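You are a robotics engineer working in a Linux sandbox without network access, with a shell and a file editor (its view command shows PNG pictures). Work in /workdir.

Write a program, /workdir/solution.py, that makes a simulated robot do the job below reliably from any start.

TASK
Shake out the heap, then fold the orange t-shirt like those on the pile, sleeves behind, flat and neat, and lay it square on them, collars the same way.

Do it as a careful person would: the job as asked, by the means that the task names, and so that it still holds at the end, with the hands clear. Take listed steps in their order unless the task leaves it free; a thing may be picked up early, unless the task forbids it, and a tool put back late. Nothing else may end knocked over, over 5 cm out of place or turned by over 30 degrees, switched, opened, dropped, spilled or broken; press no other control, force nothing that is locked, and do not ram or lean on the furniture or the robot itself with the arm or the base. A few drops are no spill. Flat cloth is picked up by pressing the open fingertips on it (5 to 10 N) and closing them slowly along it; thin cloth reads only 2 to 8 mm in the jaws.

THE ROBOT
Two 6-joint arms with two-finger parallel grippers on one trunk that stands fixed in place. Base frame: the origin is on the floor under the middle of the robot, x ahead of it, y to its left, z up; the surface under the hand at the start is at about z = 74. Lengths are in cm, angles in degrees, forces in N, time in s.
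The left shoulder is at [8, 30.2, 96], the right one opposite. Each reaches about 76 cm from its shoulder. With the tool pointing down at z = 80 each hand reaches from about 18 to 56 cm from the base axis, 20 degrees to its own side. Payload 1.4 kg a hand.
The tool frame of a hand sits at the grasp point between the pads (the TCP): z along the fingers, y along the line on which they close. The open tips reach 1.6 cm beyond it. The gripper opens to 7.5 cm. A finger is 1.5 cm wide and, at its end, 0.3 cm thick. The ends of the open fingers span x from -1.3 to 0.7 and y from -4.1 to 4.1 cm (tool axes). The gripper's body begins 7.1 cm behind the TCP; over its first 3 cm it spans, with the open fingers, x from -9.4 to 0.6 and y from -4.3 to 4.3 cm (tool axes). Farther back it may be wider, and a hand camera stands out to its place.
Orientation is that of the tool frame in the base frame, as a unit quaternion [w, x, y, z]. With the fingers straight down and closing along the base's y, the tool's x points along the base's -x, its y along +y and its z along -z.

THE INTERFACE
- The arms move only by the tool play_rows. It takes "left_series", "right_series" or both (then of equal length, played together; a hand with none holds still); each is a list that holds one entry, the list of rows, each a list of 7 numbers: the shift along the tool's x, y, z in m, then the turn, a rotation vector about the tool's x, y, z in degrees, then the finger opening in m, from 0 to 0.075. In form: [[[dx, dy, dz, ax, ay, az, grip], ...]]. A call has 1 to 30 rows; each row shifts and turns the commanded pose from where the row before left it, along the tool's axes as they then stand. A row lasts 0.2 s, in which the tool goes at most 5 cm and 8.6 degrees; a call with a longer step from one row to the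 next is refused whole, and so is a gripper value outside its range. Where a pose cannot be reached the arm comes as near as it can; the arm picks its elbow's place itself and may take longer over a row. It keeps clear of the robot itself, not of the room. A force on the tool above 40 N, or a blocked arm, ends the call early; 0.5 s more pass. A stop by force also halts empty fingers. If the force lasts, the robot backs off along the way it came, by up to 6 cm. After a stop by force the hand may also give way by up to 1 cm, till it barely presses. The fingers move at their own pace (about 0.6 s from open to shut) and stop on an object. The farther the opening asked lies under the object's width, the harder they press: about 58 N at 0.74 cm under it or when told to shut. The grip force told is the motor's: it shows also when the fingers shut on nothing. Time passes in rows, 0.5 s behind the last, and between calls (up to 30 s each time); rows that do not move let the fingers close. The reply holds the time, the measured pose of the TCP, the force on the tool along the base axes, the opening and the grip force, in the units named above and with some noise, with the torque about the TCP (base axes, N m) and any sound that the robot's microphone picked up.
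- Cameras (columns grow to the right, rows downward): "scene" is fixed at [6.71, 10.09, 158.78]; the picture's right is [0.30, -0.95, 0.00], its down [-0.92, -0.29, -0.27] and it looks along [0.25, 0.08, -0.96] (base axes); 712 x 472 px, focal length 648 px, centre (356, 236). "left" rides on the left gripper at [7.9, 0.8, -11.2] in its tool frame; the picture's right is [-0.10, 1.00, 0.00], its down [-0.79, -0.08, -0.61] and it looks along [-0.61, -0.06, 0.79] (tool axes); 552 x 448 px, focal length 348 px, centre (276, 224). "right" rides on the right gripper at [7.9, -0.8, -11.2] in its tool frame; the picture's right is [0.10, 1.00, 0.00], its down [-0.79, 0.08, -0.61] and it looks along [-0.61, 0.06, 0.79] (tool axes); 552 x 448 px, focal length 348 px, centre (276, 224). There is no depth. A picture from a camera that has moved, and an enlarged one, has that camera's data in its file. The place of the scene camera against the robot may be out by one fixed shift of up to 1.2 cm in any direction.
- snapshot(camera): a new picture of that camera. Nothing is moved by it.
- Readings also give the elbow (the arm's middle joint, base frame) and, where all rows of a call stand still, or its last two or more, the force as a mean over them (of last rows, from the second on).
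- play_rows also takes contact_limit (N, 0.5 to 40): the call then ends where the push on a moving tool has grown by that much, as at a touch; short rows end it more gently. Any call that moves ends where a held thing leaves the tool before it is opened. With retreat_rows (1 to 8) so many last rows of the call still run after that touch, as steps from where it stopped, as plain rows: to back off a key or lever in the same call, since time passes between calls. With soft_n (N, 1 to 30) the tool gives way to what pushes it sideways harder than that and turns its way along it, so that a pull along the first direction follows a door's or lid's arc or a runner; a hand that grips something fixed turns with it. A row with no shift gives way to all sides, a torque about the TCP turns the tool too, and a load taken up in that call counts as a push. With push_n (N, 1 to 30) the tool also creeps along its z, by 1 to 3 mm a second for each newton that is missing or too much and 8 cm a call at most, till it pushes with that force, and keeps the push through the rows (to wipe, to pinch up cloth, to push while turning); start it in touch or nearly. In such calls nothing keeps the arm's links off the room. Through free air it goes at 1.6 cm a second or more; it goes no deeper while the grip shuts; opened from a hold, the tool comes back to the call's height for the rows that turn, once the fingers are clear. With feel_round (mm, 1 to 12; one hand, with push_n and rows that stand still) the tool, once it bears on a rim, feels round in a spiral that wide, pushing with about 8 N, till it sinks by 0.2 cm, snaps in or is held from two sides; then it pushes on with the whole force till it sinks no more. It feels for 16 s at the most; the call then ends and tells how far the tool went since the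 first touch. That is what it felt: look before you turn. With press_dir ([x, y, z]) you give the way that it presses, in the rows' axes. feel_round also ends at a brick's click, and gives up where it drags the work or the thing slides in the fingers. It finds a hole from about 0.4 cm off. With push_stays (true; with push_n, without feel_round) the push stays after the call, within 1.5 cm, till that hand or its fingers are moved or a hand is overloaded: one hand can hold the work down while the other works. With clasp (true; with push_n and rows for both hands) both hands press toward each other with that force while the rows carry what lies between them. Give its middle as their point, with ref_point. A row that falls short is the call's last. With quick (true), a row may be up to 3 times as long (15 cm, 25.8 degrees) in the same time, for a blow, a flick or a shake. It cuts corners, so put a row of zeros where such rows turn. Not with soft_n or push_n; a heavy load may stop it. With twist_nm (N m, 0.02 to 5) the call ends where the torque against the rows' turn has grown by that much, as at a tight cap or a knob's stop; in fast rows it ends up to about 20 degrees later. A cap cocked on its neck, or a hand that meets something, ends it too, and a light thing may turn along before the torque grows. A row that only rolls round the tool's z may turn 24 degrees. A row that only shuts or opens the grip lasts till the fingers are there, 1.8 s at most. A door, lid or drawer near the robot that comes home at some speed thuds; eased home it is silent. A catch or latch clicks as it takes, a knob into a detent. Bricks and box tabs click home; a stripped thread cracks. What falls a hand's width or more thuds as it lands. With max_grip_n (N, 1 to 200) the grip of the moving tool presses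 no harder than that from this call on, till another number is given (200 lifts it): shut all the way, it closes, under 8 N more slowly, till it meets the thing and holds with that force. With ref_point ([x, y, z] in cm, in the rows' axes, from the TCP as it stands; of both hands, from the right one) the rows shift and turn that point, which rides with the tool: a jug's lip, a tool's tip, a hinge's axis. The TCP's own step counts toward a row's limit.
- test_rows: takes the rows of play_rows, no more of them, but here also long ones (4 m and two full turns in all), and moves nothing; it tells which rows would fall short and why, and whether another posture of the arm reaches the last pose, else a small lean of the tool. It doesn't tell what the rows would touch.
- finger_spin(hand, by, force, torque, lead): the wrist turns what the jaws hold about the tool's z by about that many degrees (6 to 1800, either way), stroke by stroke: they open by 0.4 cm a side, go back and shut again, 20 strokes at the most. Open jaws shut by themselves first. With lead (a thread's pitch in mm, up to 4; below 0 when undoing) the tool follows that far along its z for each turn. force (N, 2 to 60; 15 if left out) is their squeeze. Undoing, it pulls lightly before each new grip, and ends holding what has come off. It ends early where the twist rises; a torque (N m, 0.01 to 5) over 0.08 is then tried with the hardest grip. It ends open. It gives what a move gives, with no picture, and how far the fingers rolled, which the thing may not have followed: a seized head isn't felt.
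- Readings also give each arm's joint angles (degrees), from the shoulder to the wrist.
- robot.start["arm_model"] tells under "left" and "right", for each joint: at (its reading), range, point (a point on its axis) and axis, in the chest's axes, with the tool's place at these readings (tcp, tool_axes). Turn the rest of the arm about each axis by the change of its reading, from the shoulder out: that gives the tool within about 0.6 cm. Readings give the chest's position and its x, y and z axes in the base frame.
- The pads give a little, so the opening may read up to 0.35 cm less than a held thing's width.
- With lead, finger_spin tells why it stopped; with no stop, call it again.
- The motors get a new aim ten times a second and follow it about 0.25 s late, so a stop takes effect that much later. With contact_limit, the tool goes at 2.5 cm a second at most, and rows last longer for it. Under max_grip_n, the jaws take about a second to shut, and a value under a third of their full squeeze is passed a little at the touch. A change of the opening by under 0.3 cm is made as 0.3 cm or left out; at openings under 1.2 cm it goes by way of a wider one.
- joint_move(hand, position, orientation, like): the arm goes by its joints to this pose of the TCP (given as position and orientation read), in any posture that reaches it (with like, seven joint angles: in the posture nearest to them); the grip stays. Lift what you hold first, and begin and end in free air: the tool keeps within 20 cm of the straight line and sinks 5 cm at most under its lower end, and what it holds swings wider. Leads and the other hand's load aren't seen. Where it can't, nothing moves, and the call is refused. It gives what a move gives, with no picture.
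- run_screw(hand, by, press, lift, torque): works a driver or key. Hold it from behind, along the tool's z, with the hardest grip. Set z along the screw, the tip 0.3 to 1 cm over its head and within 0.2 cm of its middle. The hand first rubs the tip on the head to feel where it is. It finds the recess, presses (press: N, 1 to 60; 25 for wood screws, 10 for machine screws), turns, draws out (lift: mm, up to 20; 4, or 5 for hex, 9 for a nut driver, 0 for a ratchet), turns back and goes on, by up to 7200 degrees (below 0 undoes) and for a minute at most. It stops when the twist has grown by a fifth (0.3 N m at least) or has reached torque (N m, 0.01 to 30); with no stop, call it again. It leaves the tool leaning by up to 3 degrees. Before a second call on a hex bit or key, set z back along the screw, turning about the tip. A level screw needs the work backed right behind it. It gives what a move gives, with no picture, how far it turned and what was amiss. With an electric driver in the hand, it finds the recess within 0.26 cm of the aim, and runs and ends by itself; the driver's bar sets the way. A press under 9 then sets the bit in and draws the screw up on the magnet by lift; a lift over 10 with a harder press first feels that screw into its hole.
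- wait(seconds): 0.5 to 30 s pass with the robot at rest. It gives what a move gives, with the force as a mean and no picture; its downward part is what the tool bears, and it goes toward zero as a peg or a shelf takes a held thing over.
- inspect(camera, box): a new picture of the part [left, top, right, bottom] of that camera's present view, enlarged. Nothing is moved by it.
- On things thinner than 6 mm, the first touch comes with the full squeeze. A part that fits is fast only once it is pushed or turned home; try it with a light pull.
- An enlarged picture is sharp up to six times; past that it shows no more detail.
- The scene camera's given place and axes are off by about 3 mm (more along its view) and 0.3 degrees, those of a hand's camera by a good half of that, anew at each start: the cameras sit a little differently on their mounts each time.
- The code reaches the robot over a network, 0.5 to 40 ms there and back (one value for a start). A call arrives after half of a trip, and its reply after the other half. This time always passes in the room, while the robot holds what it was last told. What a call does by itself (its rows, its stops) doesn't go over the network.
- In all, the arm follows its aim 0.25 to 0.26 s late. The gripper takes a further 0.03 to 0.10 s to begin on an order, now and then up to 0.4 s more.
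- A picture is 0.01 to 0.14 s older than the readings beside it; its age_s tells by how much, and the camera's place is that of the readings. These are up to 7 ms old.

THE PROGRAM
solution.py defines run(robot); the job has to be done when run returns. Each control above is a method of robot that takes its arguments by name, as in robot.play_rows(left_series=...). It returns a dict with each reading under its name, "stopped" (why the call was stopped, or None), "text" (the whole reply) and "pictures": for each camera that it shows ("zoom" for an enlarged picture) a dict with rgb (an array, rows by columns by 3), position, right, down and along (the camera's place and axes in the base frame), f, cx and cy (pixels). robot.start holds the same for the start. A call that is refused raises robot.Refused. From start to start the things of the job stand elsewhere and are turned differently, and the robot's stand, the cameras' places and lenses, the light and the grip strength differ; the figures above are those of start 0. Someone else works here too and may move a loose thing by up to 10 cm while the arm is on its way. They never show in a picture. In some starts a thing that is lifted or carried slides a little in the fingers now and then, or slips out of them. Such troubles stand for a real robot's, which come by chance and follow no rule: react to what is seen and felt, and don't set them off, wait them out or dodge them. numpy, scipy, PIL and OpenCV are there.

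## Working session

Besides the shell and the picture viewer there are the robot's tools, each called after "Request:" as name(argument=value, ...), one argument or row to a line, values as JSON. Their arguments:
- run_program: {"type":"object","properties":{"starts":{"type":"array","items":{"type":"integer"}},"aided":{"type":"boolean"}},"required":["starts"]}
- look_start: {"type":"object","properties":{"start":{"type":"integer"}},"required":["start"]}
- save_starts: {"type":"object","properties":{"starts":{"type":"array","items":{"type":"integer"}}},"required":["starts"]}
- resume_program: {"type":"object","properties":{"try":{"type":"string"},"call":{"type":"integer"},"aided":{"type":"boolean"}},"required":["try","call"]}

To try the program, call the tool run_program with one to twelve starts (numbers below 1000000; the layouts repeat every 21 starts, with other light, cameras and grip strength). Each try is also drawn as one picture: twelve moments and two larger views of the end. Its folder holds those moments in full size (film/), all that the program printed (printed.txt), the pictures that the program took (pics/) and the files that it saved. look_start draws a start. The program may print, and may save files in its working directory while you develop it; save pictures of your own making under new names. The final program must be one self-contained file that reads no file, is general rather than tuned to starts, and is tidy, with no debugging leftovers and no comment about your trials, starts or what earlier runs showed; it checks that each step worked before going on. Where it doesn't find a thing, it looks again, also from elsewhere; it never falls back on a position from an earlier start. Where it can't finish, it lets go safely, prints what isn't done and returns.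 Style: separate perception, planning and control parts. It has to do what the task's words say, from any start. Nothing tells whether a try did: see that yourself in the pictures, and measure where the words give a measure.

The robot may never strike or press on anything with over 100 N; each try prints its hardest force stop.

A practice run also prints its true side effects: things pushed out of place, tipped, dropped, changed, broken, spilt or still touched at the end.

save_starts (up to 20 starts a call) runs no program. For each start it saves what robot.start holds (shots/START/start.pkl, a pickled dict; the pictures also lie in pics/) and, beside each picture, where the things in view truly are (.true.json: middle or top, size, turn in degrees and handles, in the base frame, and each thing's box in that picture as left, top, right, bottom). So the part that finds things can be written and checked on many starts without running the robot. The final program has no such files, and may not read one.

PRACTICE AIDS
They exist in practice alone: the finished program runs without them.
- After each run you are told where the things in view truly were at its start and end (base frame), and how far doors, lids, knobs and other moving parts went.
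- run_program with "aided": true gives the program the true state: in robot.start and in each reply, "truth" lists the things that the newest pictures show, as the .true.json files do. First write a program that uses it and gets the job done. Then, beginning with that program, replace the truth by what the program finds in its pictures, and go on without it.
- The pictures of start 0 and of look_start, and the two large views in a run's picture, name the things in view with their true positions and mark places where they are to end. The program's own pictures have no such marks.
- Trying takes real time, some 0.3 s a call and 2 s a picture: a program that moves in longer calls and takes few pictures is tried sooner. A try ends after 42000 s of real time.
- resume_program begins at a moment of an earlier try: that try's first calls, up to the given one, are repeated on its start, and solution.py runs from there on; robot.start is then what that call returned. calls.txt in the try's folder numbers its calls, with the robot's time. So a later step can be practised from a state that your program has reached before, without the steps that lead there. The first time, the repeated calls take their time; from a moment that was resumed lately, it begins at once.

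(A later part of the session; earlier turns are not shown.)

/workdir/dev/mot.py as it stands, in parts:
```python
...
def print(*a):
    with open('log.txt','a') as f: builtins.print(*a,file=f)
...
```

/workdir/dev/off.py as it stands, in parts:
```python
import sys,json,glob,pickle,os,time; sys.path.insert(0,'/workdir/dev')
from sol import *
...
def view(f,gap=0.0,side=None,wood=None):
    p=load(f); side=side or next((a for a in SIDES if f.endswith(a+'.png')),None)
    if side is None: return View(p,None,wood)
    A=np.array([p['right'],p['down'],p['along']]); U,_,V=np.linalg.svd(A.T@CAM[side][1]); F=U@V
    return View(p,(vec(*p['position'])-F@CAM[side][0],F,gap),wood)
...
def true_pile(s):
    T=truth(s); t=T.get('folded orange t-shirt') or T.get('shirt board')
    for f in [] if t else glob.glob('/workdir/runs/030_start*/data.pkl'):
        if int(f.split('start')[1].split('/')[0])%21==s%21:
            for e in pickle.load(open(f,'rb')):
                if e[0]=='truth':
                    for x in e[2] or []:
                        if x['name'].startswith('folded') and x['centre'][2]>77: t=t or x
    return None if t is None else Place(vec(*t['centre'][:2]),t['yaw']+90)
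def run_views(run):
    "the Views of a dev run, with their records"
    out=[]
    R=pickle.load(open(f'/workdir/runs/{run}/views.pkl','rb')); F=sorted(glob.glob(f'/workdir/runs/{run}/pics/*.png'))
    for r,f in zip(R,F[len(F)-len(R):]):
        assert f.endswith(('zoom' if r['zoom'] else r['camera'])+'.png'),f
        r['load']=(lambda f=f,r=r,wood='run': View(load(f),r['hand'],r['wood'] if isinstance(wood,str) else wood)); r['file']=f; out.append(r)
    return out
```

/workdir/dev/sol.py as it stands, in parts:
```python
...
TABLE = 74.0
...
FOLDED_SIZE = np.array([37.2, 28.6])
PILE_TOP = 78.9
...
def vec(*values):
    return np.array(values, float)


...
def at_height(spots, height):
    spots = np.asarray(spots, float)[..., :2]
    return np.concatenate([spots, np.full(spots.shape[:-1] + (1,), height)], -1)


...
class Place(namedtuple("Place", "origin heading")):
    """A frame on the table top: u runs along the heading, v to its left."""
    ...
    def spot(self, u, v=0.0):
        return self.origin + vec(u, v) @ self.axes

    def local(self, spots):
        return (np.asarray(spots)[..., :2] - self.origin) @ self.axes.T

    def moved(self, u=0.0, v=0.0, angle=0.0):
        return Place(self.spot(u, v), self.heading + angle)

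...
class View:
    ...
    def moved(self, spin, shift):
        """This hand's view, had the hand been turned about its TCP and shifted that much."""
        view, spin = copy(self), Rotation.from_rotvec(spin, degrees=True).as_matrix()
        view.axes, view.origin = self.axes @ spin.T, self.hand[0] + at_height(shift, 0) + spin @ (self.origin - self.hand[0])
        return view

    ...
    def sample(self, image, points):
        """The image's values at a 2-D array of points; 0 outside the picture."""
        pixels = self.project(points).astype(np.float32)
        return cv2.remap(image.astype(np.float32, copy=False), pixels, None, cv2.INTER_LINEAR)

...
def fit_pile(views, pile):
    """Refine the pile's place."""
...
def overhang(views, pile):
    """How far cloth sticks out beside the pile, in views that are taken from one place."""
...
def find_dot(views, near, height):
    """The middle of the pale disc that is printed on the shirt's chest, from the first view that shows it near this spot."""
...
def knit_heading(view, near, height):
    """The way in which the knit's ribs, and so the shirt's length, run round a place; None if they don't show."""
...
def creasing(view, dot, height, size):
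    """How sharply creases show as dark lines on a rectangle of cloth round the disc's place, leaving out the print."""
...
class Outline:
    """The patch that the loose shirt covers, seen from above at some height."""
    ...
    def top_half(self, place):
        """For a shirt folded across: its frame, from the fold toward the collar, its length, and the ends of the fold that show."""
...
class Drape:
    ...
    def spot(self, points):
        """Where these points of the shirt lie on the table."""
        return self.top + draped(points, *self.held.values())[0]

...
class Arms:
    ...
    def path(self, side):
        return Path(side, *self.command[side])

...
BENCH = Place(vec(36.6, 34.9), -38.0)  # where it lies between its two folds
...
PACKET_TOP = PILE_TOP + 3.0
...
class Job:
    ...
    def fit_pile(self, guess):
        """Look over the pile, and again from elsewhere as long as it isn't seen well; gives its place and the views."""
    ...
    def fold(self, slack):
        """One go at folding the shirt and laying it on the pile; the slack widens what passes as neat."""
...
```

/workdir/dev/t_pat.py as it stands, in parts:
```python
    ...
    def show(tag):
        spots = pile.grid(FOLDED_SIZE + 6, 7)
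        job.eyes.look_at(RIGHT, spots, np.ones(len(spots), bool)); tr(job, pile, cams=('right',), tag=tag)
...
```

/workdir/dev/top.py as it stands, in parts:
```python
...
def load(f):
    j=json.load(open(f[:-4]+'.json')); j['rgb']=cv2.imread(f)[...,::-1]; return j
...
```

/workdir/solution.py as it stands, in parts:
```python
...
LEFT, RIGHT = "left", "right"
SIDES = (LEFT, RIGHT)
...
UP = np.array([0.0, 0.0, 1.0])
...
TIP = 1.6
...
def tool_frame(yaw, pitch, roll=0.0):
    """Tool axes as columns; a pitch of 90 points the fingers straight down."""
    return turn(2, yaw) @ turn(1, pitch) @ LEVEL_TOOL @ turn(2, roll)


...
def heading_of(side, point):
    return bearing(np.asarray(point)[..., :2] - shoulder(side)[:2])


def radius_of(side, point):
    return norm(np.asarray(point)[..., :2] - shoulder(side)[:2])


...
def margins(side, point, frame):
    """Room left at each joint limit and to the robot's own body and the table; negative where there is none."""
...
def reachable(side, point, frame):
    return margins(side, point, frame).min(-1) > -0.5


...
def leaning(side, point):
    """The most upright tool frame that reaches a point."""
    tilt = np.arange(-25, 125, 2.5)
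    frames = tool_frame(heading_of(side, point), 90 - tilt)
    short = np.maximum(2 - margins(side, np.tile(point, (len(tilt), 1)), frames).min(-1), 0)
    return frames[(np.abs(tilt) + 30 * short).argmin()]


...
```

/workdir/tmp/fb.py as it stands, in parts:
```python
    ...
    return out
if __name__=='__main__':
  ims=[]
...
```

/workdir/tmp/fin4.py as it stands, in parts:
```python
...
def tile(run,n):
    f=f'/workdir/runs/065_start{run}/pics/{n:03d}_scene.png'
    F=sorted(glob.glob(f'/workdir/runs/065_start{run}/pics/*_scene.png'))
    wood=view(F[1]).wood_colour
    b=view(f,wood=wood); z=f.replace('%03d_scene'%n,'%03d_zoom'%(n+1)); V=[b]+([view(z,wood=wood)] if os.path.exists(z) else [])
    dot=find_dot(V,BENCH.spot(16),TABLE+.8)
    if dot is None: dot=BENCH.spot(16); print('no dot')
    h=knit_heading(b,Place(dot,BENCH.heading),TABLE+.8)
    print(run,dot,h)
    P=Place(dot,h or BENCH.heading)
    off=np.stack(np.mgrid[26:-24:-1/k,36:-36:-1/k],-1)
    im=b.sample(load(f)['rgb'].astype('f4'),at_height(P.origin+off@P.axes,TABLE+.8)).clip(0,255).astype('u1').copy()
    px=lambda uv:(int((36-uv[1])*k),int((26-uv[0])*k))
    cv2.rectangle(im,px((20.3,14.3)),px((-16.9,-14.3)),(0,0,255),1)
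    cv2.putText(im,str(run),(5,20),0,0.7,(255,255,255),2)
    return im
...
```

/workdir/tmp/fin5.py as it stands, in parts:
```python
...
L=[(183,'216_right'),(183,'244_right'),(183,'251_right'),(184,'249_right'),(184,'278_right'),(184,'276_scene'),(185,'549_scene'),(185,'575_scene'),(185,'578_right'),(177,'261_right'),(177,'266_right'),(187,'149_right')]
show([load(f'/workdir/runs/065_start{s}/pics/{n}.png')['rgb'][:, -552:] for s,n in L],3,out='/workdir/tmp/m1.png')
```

```bash
cd /workdir; nproc; cat > tmp/pk.py <<'E'
import sys,re; sys.path.insert(0,'/workdir/dev')
from off import *
from multiprocessing import Pool
num=lambda f:int(os.path.basename(f).split('_')[0])
def views(f,wood):
    z=f.replace('%03d_scene'%num(f),'%03d_zoom'%(num(f)+1))
    return [view(g,wood=wood) for g in (f,z) if os.path.exists(g)]
def find(run):
    F=[f for f in sorted(glob.glob(f'/workdir/runs/{run}/pics/*.png'),key=num) if 'zoom' not in f]
    sc=[i for i,f in enumerate(F) if 'scene' in f]
    if len(sc)<3: return []
    wood=view(F[sc[1]]).wood_colour; out=[]
    for j in sc[3:]:
        if j+1<len(F) and 'scene' in F[j-1] and 'right' in F[j+1] and 10<=num(F[j])-num(F[j-1])<=13:
            i=j-1
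            while 'scene' in F[i]: i-=1
            if not 'right' in F[i] and not 'left' in F[i]: continue
            while 'scene' not in F[i]: i-=1
            b,a=views(F[i],wood),views(F[j],wood)
            for near in [(43,-18),(48,-27),(38,-28)]:
                dot=find_dot(b,vec(*near),PILE_TOP)
                if dot is not None: break
            if dot is None: continue
            d2=find_dot(a,dot,PACKET_TOP-.5)
            if d2 is None: continue
            h=knit_heading(a[0],Place(d2,-20),PACKET_TOP)
            if h is None: continue
            fit=fit_pile(b,Place(dot,h).moved(2.9)); pile=Place(dot,fit.heading).moved(2.9)
            out.append(dict(run=run,before=F[i],after=F[j],lays=j-i,wood=wood,pile=tuple(pile),dot=d2,knit=h,mid=[os.path.basename(f)[:-4] for f in F[i+1:j]]))
    return out
if __name__=='__main__':
    R=[r for r in sorted(os.listdir('/workdir/runs')) if r[:3] in ('061','062','065')]
    P=sum(Pool(8).map(find,R,1),[])
    pickle.dump(P,open('/workdir/tmp/pk.pkl','wb'))
    for p in P: print(p['run'],num(p['before']),num(p['after']),p['pile'][0],round(p['pile'][1],1),Place(*p['pile']).local(p['dot']),round(p['knit']-p['pile'][1],1),p['mid'])
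E
time OMP_NUM_THREADS=1 python3 tmp/pk.py
```

```text
2
061_start152 188 210 [ 46.5 -20.1] -16.5 [-0.5 -0.5] -1.5 ['190_left', '191_right', '199_scene']
061_start154 214 238 [ 41.7 -19.5] -16.2 [-0.8 -0.7] -3.3 ['217_left', '218_right', '226_scene']
061_start155 208 238 [ 44.1 -20.6] -17.7 [-0.9  0.4] 1.2 ['210_left', '212_right', '214_left', '215_right', '223_scene', '228_scene']
061_start157 485 507 [ 54.9 -12.3] -5.7 [0.  1.8] -1.3 ['488_left', '489_right', '496_scene']
061_start158 198 222 [ 45.3 -24.4] -30.8 [-1.8 -0. ] 1.3 ['200_left', '202_left', '203_right', '211_scene']
061_start161 200 222 [ 43.9 -19.1] -20.2 [-2.2  1. ] 2.2 ['202_left', '203_right', '211_scene']
061_start162 191 223 [ 50.5 -23.1] -32.4 [-1.1 -0.4] 5.9 ['193_left', '194_right', '198_left', '207_scene', '212_scene']
062_start163 212 238 [ 49.5 -16.4] -12.1 [-2.  -0.3] -2.4 ['214_left', '216_right', '218_left', '219_right', '227_scene']
062_start164 213 237 [ 48.  -23.5] -29.4 [-2.7 -0.6] 2.4 ['215_left', '217_left', '218_right', '226_scene']
062_start165 257 282 [ 45.5 -25.2] -33.6 [-2.8 -1.1] -2.4 ['259_left', '261_right', '263_left', '264_right', '272_scene']
062_start166 123 146 [ 43.6 -17.1] -7.4 [-2.   0.3] 0.4 ['125_left', '126_right', '135_scene']
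062_start169 211 236 [ 46.4 -19.6] -20.6 [-0.1 -0.2] -1.9 ['213_left', '216_left', '217_right', '225_scene']
062_start171 232 263 [ 51.  -17.3] -13.0 [-1.8  0.5] -3.0 ['235_left', '237_left', '238_right', '246_scene', '252_scene']
062_start172 215 243 [ 52.  -26.7] -37.6 [-2.8 -0.8] 0.1 ['218_left', '220_right', '222_left', '223_right', '231_scene']
062_start173 280 303 [ 47.5 -18. ] -16.3 [-0.  -0.4] -1.7 ['283_left', '284_right', '292_scene']
062_start174 112 140 [ 53.3 -24.3] -31.8 [-2.1  0.2] -5.7 ['114_left', '116_right', '119_left', '120_right', '129_scene']
062_start174 394 418 [ 53.4 -24. ] -32.6 [-1.3  0.7] -7.4 ['396_left', '398_left', '400_left', '401_right', '408_scene']
065_start175 255 287 [ 44.  -21.3] -21.3 [-0.5 -0.5] -0.2 ['258_left', '261_left', '262_right', '270_scene', '276_scene']
065_start175 515 540 [ 43.7 -21.2] -21.6 [-0.9 -0.5] -0.4 ['518_left', '521_left', '522_right', '529_scene']
065_start176 275 298 [ 45.1 -19.9] -20.8 [-1.6  0.2] -1.2 ['277_left', '279_left', '280_right', '288_scene']
065_start177 238 259 [ 54.7 -28.8] -40.5 [-3.1  0.4] 0.5 ['240_left', '241_right', '249_scene']
065_start178 217 240 [ 55.6 -13.3] -5.1 [-0.   1.5] -1.4 ['220_left', '221_right', '229_scene']
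065_start179 211 235 [ 48.1 -25.3] -32.6 [-1.7 -0.6] -0.4 ['213_left', '215_left', '216_right', '224_scene']
065_start181 411 432 [ 42.8 -18.1] -17.4 [-2.8 -0.8] 0.9 ['414_left', '415_right', '422_scene']
065_start182 176 203 [ 42.8 -18.1] -17.9 [-2. -0.] 1.4 ['178_left', '180_right', '182_left', '183_right', '192_scene']
065_start184 251 276 [ 47.6 -16.4] -7.8 [-2.1  0.4] 0.3 ['254_left', '256_left', '257_right', '265_scene']
065_start185 549 575 [ 48.  -23.6] -32.2 [-2.5  0.6] -1.8 ['552_left', '554_right', '556_left', '557_right', '564_scene']
065_start186 246 270 [ 40.9 -20.2] -16.4 [-1.2 -1.2] -2.1 ['249_left', '250_right', '258_scene']
065_start187 124 147 [ 45.2 -18.1] -8.5 [-1.8 -0.5] 1.5 ['126_left', '127_right', '136_scene']
real	0m7.300s
user	0m12.755s
sys	0m1.071s
```

```bash
cd /workdir; cat > tmp/pk2.py <<'E'
import sys; sys.path.insert(0,'/workdir/tmp')
from pk import *
P=pickle.load(open('/workdir/tmp/pk.pkl','rb')); k=8; ims=[]
for p in P:
    pile=Place(*p['pile']); b,a=views(p['before'],p['wood']),views(p['after'],p['wood'])
    txt=''
    try:
        o=Outline(b,pile); fold,length,edges=o.top_half(BENCH); dot=find_dot(b,fold.spot(16),TABLE+.8)
        h=knit_heading(b[0],Place(dot,fold.heading),TABLE+.8); txt='u%.1f s%.1f'%(fold.local(dot)[0],fold.heading-h)
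    except Exception as e: pass
    off=np.stack(np.mgrid[24:-24:-1/k,20:-20:-1/k],-1)
    im=a[0].sample(load(p['after'])['rgb'].astype('f4'),at_height(pile.origin+off@pile.axes,80))
    im=(im+1.0*(im-cv2.GaussianBlur(im,(0,0),8))).clip(0,255).astype('u1').copy()
    px=lambda uv:(int((20-uv[1])*k),int((24-uv[0])*k))
    for d,c in ((0,(0,0,255)),(2.5,(0,110,0))):
        hh=FOLDED_SIZE/2+d
        for t in np.linspace(-1,1,31):
            for q in ((t,1),(t,-1),(1,t),(-1,t)): cv2.circle(im,px(hh*q),1,c,-1)
    cv2.putText(im,p['run'][-3:]+' '+txt+' x%d'%(p['lays']-1-sum('scene' not in m for m in p['mid'])),(5,18),0,0.6,(0,0,0),2)
    ims.append(im); print(p['run'],txt,round(overhang(a,pile),1),round(creasing(a[0],Place(p['dot'],p['knit']),PACKET_TOP,(21,24)),3))
show(ims[:15],5,out='/workdir/tmp/m1.png'); show(ims[15:],5,out='/workdir/tmp/m2.png')
E
python3 tmp/pk2.py
```

```text
061_start152 u17.6 s-1.0 1.3 0.076
061_start154 u17.7 s0.0 0.7 0.143
061_start155 u17.7 s0.0 0.2 0.133
061_start157 u16.9 s-1.0 3.1 0.076
061_start158 u18.0 s-2.0 1.7 0.051
061_start161 u16.6 s-2.0 0.5 0.072
061_start162 u18.7 s4.0 2.2 0.21
062_start163 u16.3 s-1.5 1.9 0.071
062_start164 u16.3 s0.0 0.9 0.042
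062_start165 u16.6 s2.0 1.4 0.055
062_start166 u16.9 s2.0 1.4 0.067
062_start169 u17.2 s-2.5 0.4 0.233
062_start171 u16.6 s-4.0 2.6 0.255
062_start172  0.9 0.206
062_start173 u17.3 s-4.5 4.2 0.141
062_start174  2.9 0.122
062_start174  2.4 0.126
065_start175 u17.7 s0.0 4.6 0.128
065_start175 u17.4 s-2.0 2.7 0.12
065_start176  0.9 0.103
065_start177 u16.3 s2.0 1.6 0.067
065_start178 u17.2 s-0.5 2.4 0.187
065_start179 u16.9 s-0.5 0.9 0.078
065_start181 u16.2 s3.5 1.3 0.071
065_start182 u17.0 s2.5 3.0 0.07
065_start184  1.5 0.068
065_start185  0.5 0.091
065_start186 u15.3 s1.0 0.7 0.057
065_start187 u18.2 s1.0 3.4 0.149
```

View /workdir/tmp/m1.png

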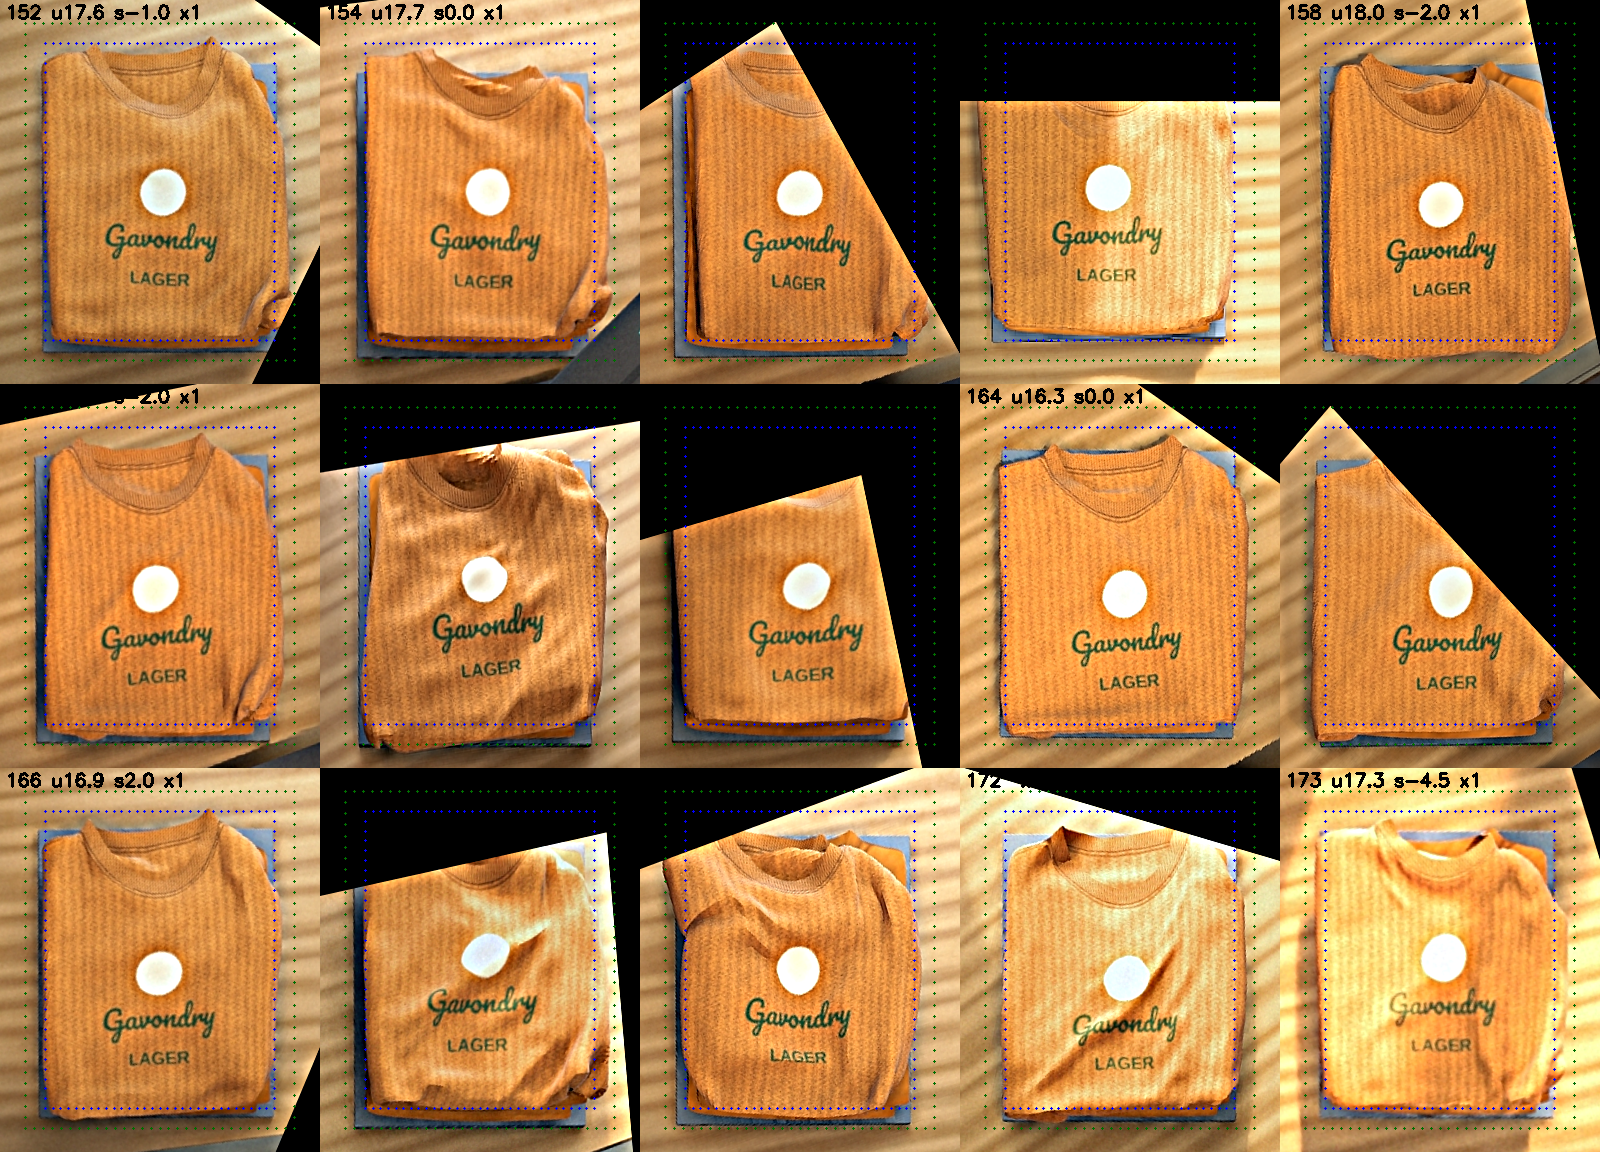

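View /workdir/tmp/m2.png

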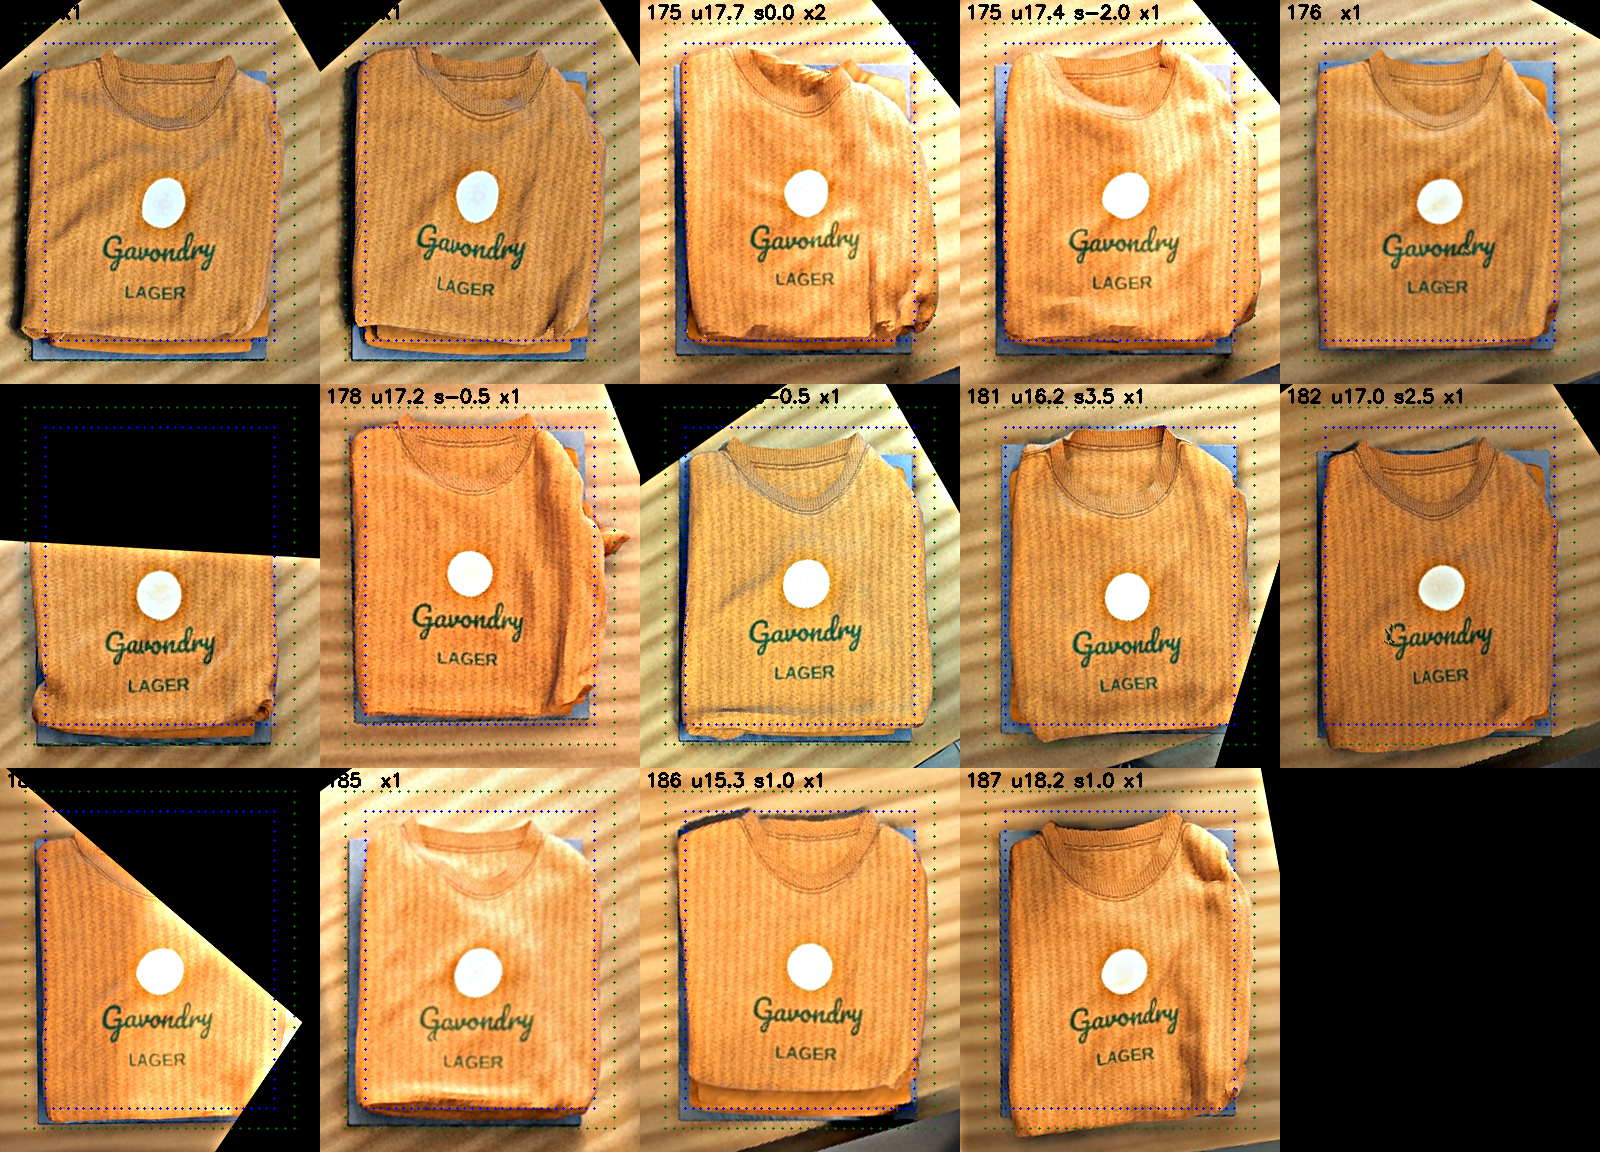

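```bash
cd /workdir; ls runs/062_start173; tail -32 runs/062_start173/log.txt | cut -c1-200; cat dev/t_un.py
```

```text
calls.txt
ck.pkl
film
film.png
log.txt
pics
printed.txt
solution.py
views.pkl
   top (34.4,36.6,-40.7) 0.24 -23.2 26.01 [38.2 37.8 35.6 35.8 35.8 36.5 37.  37.8 38.5 37.4 36.8 36.4 36.1 35.9 35.9 36.4 35.6 34.2 33.4]
   dot 1.11 [49.8 27.5 74.8]
   knit -34.69 8.12
   half (34.4,36.6,-40.7) 38.46 -26.32 22.9 -34.69 17.33 3.11
   sleeve out [-27.7 -27.9 -26.7 -26.5 -25.5]
#780 [travel<hover<pinch] 5s t=1235.0 | l [28.4 24.4 78.5] e[ 0.  -0.8  0.9] 2d F[0 1 2] g7.04 | r [48.3 11.7 77.8] e[-0.5 -0.   0.5] 2d F[-1  0  1] g7.04
#781 see left
   hover l [28.6 25.1] c55 yaw -37 lean 8 shift [0.1 0.6]
#782 see right
   hover r [49.8 11.7] c65 yaw -1 lean 37 shift [-0.1 -0.2]
   TROUBLE job the cloth lies out of reach
#783 [let_go<put_down<tidy_up] 5s t=1236.5 | l [28.4 24.4 85.1] e[ 1.2 -1.   0.2] 3d F[ 0  1 -2] g7.04 | r [48.1 11.4 83.7] e[ 0.1  0.6 -0.9] 1d F[1 0 0] g7.04
#784 [travel<park<put_down] 2s t=1239.5 | l [18.5 52.4 99.8] e[ 0.3 -0.5 -0.2] 2d F[-3 -4 -2] g4.54 | r [ 18.1 -53.8  99.9] e[-0.1 -0.8 -0.1] 3d F[ 1 -3  2] g4.54
#785 see scene
#786 see scene(zoom)
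#787 [travel<look_at<fit_pile] 3s t=1242.4 | r [ 47.2 -29.1 109. ] e[-0.8 -0.  -0. ] 3d F[-6  0 -5] g0.0
#788 see right
   pile (49.3,-18.8,-20.4) 0.69
   dot 1.01 [ 46.5 -18.2  78.9]
   top dot [-2.7 -0.2]
   push [-15.   15.5   0.   -1.   19. ] (47.9,-31.0,5.7) 0.93
   push cost 8.21
#789 [travel<_feel_table<push_pile] 4s t=1245.7 | r [41.1  5.2 79.9] e[-0.8 -0.1  0.3] 1d F[1 1 0] g0.0
#790 [_feel_table<push_pile<move_pile] 25s t=1247.7 | r [41.2  5.4 76.3] e[0.1 0.8 2.4] 2d F[-1  0  6] g0.0
   sag 0.67
#791 [push_pile<move_pile<restore_pile] 15s t=1248.6 | r [41.2  5.1 76.3] e[-0.2  1.2  0.4] 2d F[4 7 2] g0.0
   step 0.0 r [-0.2  1.2  0.4] 
#792 [push_pile<move_pile<restore_pile] 16s t=1249.6 | r [40.7  2.9 76.3] e[0.2 1.3 0.3] 2d F[3 6 1] g0.0
   step 0.1 r [0.2 1.3 0.4] 
#793 [push_pile<move_pile<restore_pile] 15s t=1250.7 | r [39.3  0.1 76.3] e[1.4 2.5 0.1] 6d F[4 7 1] g0.0
   step 0.1 r [1.4 2.5 0.3] 
TIME UP
_Job = Job
def go(robot):
    global Job
    job = make_job(robot); _D['limit'] = 1250
    Job = lambda robot: job
    _run(robot)
```

```bash
cd /workdir; for r in runs/061_* runs/062_*; do echo == $r; grep -E "half \(|press_and_close|TROUBLE|hover r|take_side_line" $r/log.txt | awk '/half \(/{on=1; h=$0} on&&/hover r/{print} on&&/press_and_close/{print} /TROUBLE/{if(on)print; on=0} /carry<take_side/{if(on)print h; on=0}' | sed -E 's/e\[[^]]*\]//g; s/\[press_and[^]]*\]//' | cut -c1-150; done 2>/dev/null | head -150
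```

```text
== runs/061_start151
   hover r [47.2  9.3] c62 yaw -21 lean 38 shift [0. 0.]
#191  75s t=305.6 | l [26.8 23.8 76. ]  4d F[1 0 8] g0.7 | r [45.9 10.  76.4]  9d F[-3 -2 12] g0.78
   half (34.7,36.4,-38.7) 37.18 -24.11 23.49 -38.22 16.25 -0.43
== runs/061_start152
   hover r [45.6  9.4] c60 yaw -20 lean 38 shift [ 0.1 -0.2]
#164  65s t=273.4 | l [26.1 25.7 75.9]  5d F[1 0 6] g0.53 | r [43.6  9.2 76. ]  7d F[ 0  1 11] g0.46
   half (33.9,37.0,-40.7) 38.04 -24.19 24.36 -39.7 17.68 -0.46
== runs/061_start153
   TROUBLE job the pile could not be brought within reach of both hands
== runs/061_start154
   hover r [46.2 10. ] c61 yaw -20 lean 38 shift [ 0. -0.]
#192  88s t=294.3 | l [26.9 24.9 75.8]  5d F[3 0 6] g0.47 | r [44.8 10.2 75.8]  8d F[ 2  4 12] g0.65
   half (33.8,37.1,-38.5) 38.01 -23.96 24.23 -38.53 17.67 -0.43
== runs/061_start155
   hover r [45.1  9.2] c60 yaw -10 lean 23 shift [1.9 1.4]
#188  82s t=317.4 | l [24.8 23.  76. ]  1d F[ 2 -2  9] g0.76 | r [42.3  7.2 76.3]  5d F[ 0  0 13] g0.84
   half (33.7,37.1,-39.6) 37.93 -23.81 21.38 -39.56 17.6 -1.27
== runs/061_start156
   hover r [48.4  9.1] c61 yaw -12 lean 38 shift [ 0. -0.]
#256  61s t=434.3 | l [28.5 24.1 76. ]  5d F[2 1 4] g0.49 | r [47.2  9.8 76.2]  10d F[ 1  2 10] g0.65
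   half (35.6,35.7,-37.6) 37.16 -23.88 17.7 -38.64 16.5 -0.06
== runs/061_start157
   hover r [47.4 10.6] c62 yaw -11 lean 38 shift [ 0.2 -0.2]
#460  52s t=730.6 | l [28.4 25.1 76.2]  7d F[0 1 3] g0.65 | r [45.8 10.9 76.1]  8d F[-4 -4 10] g0.79
   half (34.1,36.8,-39.0) 37.61 -24.45 23.23 -37.95 16.92 0.82
== runs/061_start158
   hover r [48.5 10.2] c64 yaw -12 lean 38 shift [0. 0.]
#176  82s t=293.4 | l [27.6 23.6 75.8]  3d F[2 0 6] g0.53 | r [47.2 11.2 75.8]  10d F[ 2  6 11] g0.65
   half (34.6,36.5,-38.1) 38.32 -24.16 22.11 -35.55 18.06 0.5
== runs/061_start159
== runs/061_start160
   hover r [49.5  9.4] c63 yaw -13 lean 38 shift [-0.  0.]
#161  82s t=265.3 | l [28.1 24.5 75.7]  5d F[4 0 4] g0.67 | r [48.5 11.3 76.8]  12d F[ 2  5 12] g0.62
   half (35.8,35.5,-36.3) 35.71 -24.14 22.06 -36.81 15.1 0.15
== runs/061_start161
   hover r [49.2 10.4] c64 yaw -12 lean 38 shift [ 0.4 -0.3]
#178  71s t=294.1 | l [28.9 24.6 76. ]  6d F[2 0 6] g0.63 | r [47.9 11.3 76.2]  10d F[-4 -4 11] g0.75
   half (35.1,36.1,-38.3) 37.48 -24.29 22.97 -36.34 16.69 1.24
== runs/061_start162
   hover r [46.3  9.1] c60 yaw -21 lean 37 shift [ 0.4 -0.5]
#169  69s t=285.2 | l [26.4 24.7 75.4]  4d F[ 0 -2  2] g0.23 | r [45.2 10.4 76.5]  10d F[ 1  2 12] g0.75
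#173  77s t=292.4 | l [27.1 25.2 75.4]  3d F[ 3 -2  1] g0.34
   half (34.5,36.5,-36.1) 37.7 -23.09 24.42 -40.09 18.82 -1.75
== runs/062_start163
   hover r [48.1  9.3] c62 yaw -12 lean 38 shift [0.1 0.1]
#192  69s t=317.0 | l [28.1 23.7 76.1]  5d F[2 0 7] g0.31 | r [46.8  9.2 76.1]  9d F[-3 -2 10] g0.66
   half (35.1,36.1,-39.2) 37.05 -24.53 23.97 -37.72 16.29 0.21
== runs/062_start164
   hover r [50.2 10.1] c64 yaw -3 lean 38 shift [ 0.1 -0.1]
#190  72s t=306.5 | l [28.4 23.8 75.9]  4d F[2 1 6] g0.66 | r [49.  10.9 76.4]  11d F[-3 -1 12] g0.62
   half (35.8,35.5,-35.7) 36.63 -24.01 21.4 -35.73 16.15 0.74
== runs/062_start165
   hover r [46.5 10.3] c60 yaw -10 lean 38 shift [0.1 0.1]
#234  96s t=382.3 | l [27.9 25.8 75.8]  7d F[ 2 -1  6] g0.38 | r [45.4 10.4 75.9]  8d F[-2 -3 10] g0.66
   half (34.1,36.8,-38.3) 36.37 -23.6 24.56 -40.27 16.5 0.15
== runs/062_start166
   hover r [47.2  8.7] c60 yaw -22 lean 38 shift [ 0.3 -0.2]
#107  83s t=170.6 | l [28.5 24.5 76.1]  7d F[ 1  3 11] g0.45 | r [45.8  9.4 76.2]  9d F[-2 -3 10] g0.67
   half (35.2,36.0,-37.5) 37.2 -23.81 23.34 -39.51 16.87 -1.06
== runs/062_start167
   TROUBLE job the fold across is not neat
   TROUBLE job the fold across is not neat
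   TROUBLE job the fold across is not neat
   TROUBLE job the fold across is not neat
   hover r [47.1 10.2] c59 yaw -11 lean 38 shift [ 0.2 -0.2]
#600  60s t=1039.9 | l [28.4 27.4 76. ]  7d F[ 2  0 10] g0.6 | r [45.9 10.4 76. ]  9d F[-1 -2 11] g0.48
   half (34.6,36.4,-39.5) 37.96 -23.95 17.53 -40.99 17.81 0.92
== runs/062_start168
   hover r [47.7 10. ] c61 yaw -11 lean 37 shift [ 0.9 -1. ]
#213  77s t=347.7 | l [29.1 24.9 76.1]  7d F[1 0 8] g0.65 | r [46.  11.2 75.8]  9d F[ 3  5 10] g0.66
   half (34.8,36.3,-39.9) 38.24 -24.69 23.86 -38.95 17.58 0.95
== runs/062_start169
   hover r [47.7 10.3] c62 yaw -11 lean 38 shift [ 1.9 -0.2]
#190  81s t=312.3 | l [28.1 25.3 76. ]  7d F[3 0 7] g0.46 | r [45.3 11.8 75.7]  11d F[4 6 9] g0.48
   half (34.4,36.6,-40.2) 37.69 -24.58 23.18 -37.69 17.1 1.08
== runs/062_start170
   hover r [48.1  9.4] c63 yaw -12 lean 38 shift [ 0.7 -0.3]
#226  64s t=380.4 | l [29.2 23.2 76.2]  7d F[ 0  0 10] g0.44 | r [46.5 10.4 76.1]  10d F[ 1  1 10] g0.65
   half (35.0,36.1,-38.7) 38.19 -24.71 23.83 -37.15 17.55 0.04
== runs/062_start171
   TROUBLE job the fold across is not neat
   hover r [47.9  9.9] c61 yaw -11 lean 37 shift [ 1.1 -0.6]
#211  80s t=351.4 | l [27.9 25.  76.2]  6d F[ 1  2 12] g0.51 | r [45.3  9.8 75.1]  7d F[ 0 -1  8] g0.62
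   half (34.8,36.3,-42.7) 37.97 -23.34 22.94 -38.72 16.45 1.76
== runs/062_start172
   hover r [48.   9.3] c60 yaw -12 lean 37 shift [0.1 0.1]
#199  78s t=288.9 | l [29.4 25.1 76.1]  8d F[ 1  1 11] g0.45 | r [47.1  9.6 76.4]  9d F[-2  0 10] g0.67
   half (35.4,35.8,-38.0) 37.26 -24.02 25.5 -39.54 16.7 0.1
== runs/062_start173
   hover r [49.4 11.3] c64 yaw -1 lean 38 shift [ 1.7 -1.3]
#251  53s t=394.8 | l [29.6 25.7 76. ]  6d F[ 2 -1  7] g0.68 | r [46.4 11.9 75.7]  8d F[-4 -6 10] g0.63
   half (34.6,36.5,-40.5) 37.83 -24.99 23.94 -36.04 17.35 2.75
   TROUBLE job the cloth lies out of reach
   TROUBLE job the fold across is not neat
   TROUBLE job the fold across is not neat
   hover r [49.8 11.7] c65 yaw -1 lean 37 shift [-0.1 -0.2]
   TROUBLE job the cloth lies out of reach
== runs/062_start174
   hover r [48.4  9.1] c60 yaw -12 lean 37 shift [ 1.  -0.6]
#101  88s t=169.4 | l [30.  24.3 76.3]  7d F[ 1  1 11] g0.64 | r [46.8 10.1 76.2]  11d F[ 1  0 10] g0.62
   half (35.8,35.5,-39.6) 36.42 -24.58 23.59 -40.06 16.02 0.74
   hover r [49.1  9.4] c64 yaw -13 lean 38 shift [ 0.9 -0.8]
#368  42s t=624.7 | l [29.1 22.6 76.3]  6d F[ 2  1 11] g0.45 | r [47.5 10.4 76.2]  10d F[ 2  2 11] g0.62
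   half (35.4,35.8,-42.2) 37.53 -24.01 23.69 -36.17 16.73 1.48
```

```bash
cd /workdir; ls -ld --time-style=full-iso runs/064_start201/solution.py runs/065_start*/printed.txt runs/065_start178/solution.py runs/065_start178/pics/000_scene.png | awk '{print $6,$7,$9}'; cat > tmp/rch.py <<'E'
import sys; sys.path.insert(0,'/workdir/tmp')
from pk import *
def best(spot,pitches,step):
    h=heading_of(RIGHT,spot)
    yaw,pitch=(g.ravel() for g in np.meshgrid(h+np.arange(-115,116,step),pitches))
    fr=tool_frame(yaw,pitch); pt=at_height(spot,TABLE)-TIP*fr[:,:,2]
    good=reachable(RIGHT,pt-UP,fr)&reachable(RIGHT,pt+5*UP,fr)
    k=np.where(good,yaw,999).argmin()
    return round(yaw[k]),pitch[k],margins(RIGHT,pt[k]-UP,fr[k]).round(0)
for v in (-15,-14,-13,-12,-11):
    s=BENCH.moved(-2).spot(27,v); print(v,s,round(radius_of(RIGHT,s),1),best(s,np.arange(45,121,7.5),10)[:2],best(s,np.arange(45,121,7.5),1)[:2],best(s,np.arange(35,121,1.),1))
for side in SIDES:
    for p in (vec(38,25,132),vec(38,25,86),vec(40,26,130),vec(40,26,86)):
        f=leaning(side,p); print(side,p,round(np.degrees(np.arccos(-f[2,2]))),margins(side,p,f).min().round(1))
for p in pickle.load(open('/workdir/tmp/pk.pkl','rb')):
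    n=num(p['after']); d=os.path.dirname(p['after']); f=[g for g in (f'{d}/{n+k:03d}_right.png' for k in (2,3)) if os.path.exists(g)][0]
    first=sorted(glob.glob(d+'/*_right.png'),key=num)[1]
    c=[view(f,wood=view(first).wood_colour)]; pile=Place(*p['pile'])
    print(p['run'][-3:],round(overhang(c,fit_pile(c,pile)),1),end='; ')
E
python3 tmp/rch.py
```

```text
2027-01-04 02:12:53.239944320 runs/064_start201/solution.py
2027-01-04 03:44:28.139885707 runs/065_start175/printed.txt
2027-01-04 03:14:12.531798909 runs/065_start176/printed.txt
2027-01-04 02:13:35.292340703 runs/065_start177/printed.txt
1970-01-01 00:00:00.000000000 runs/065_start178/pics/000_scene.png
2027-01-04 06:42:43.872397030 runs/065_start178/printed.txt
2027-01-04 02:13:21.062741019 runs/065_start178/solution.py
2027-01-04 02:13:36.523625085 runs/065_start179/printed.txt
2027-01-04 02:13:22.475936705 runs/065_start181/printed.txt
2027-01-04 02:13:36.167625068 runs/065_start182/printed.txt
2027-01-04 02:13:22.611624420 runs/065_start183/printed.txt
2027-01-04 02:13:35.205487913 runs/065_start184/printed.txt
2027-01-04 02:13:22.368686605 runs/065_start185/printed.txt
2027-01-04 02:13:36.377140349 runs/065_start186/printed.txt
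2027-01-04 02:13:22.127624397 runs/065_start187/printed.txt
-15 [47.1  7.7] 55.7 (-72, np.float64(105.0)) (-72, np.float64(105.0)) (-72, np.float64(101.0), array([134.,  37.,  32.,  22.,  74.,   6.,   1.,  76., 121.,  61.,  14.]))
-14 [47.7  8.5] 56.7 (-72, np.float64(112.5)) (-72, np.float64(112.5)) (-72, np.float64(108.0), array([136.,  35.,  30.,  23.,  67.,   8.,   1.,  79., 123.,  62.,  11.]))
-13 [48.3  9.3] 57.7 (-72, np.float64(120.0)) (-72, np.float64(120.0)) (-72, np.float64(117.0), array([138.,  32.,  27.,  26.,  58.,   9.,   0.,  81., 125.,  63.,   5.]))
-12 [48.9 10.1] 58.7 (-12, np.float64(52.5)) (-14, np.float64(52.5)) (-19, np.float64(46.0), array([117.,  35.,  30.,  37.,  43.,  50.,   1.,  45., 130.,  66.,   0.]))
-11 [49.5 10.8] 59.7 (-2, np.float64(52.5)) (-9, np.float64(52.5)) (-15, np.float64(46.0), array([117.,  35.,  31.,  41.,  44.,  55.,   1.,  46., 130.,  68.,   0.]))
left [ 38.  25. 132.] 68 2.1
left [38. 25. 86.] 0 30.4
left [ 40.  26. 130.] 65 3.7
left [40. 26. 86.] 0 28.5
right [ 38.  25. 132.] 108 3.2
right [38. 25. 86.] 42 3.4
right [ 40.  26. 130.] 108 2.7
right [40. 26. 86.] 48 3.7
152 0.9; 154 0.8; 155 1.7; 157 0.2; 158 1.2; 161 1.6; 162 0.8; 163 0.3; 164 1.0; 165 0.8; 166 1.3; 169 0.7; 171 0.5; 172 0.7; 173 1.0; 174 0.6; 174 1.5; 175 1.1; 175 1.7; 176 0.2; 177 0.0; 178 1.9; 179 0.0; 181 2.1; 182 0.2; 184 0.6; 185 0.5; 186 1.2; 187 1.6; 
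```

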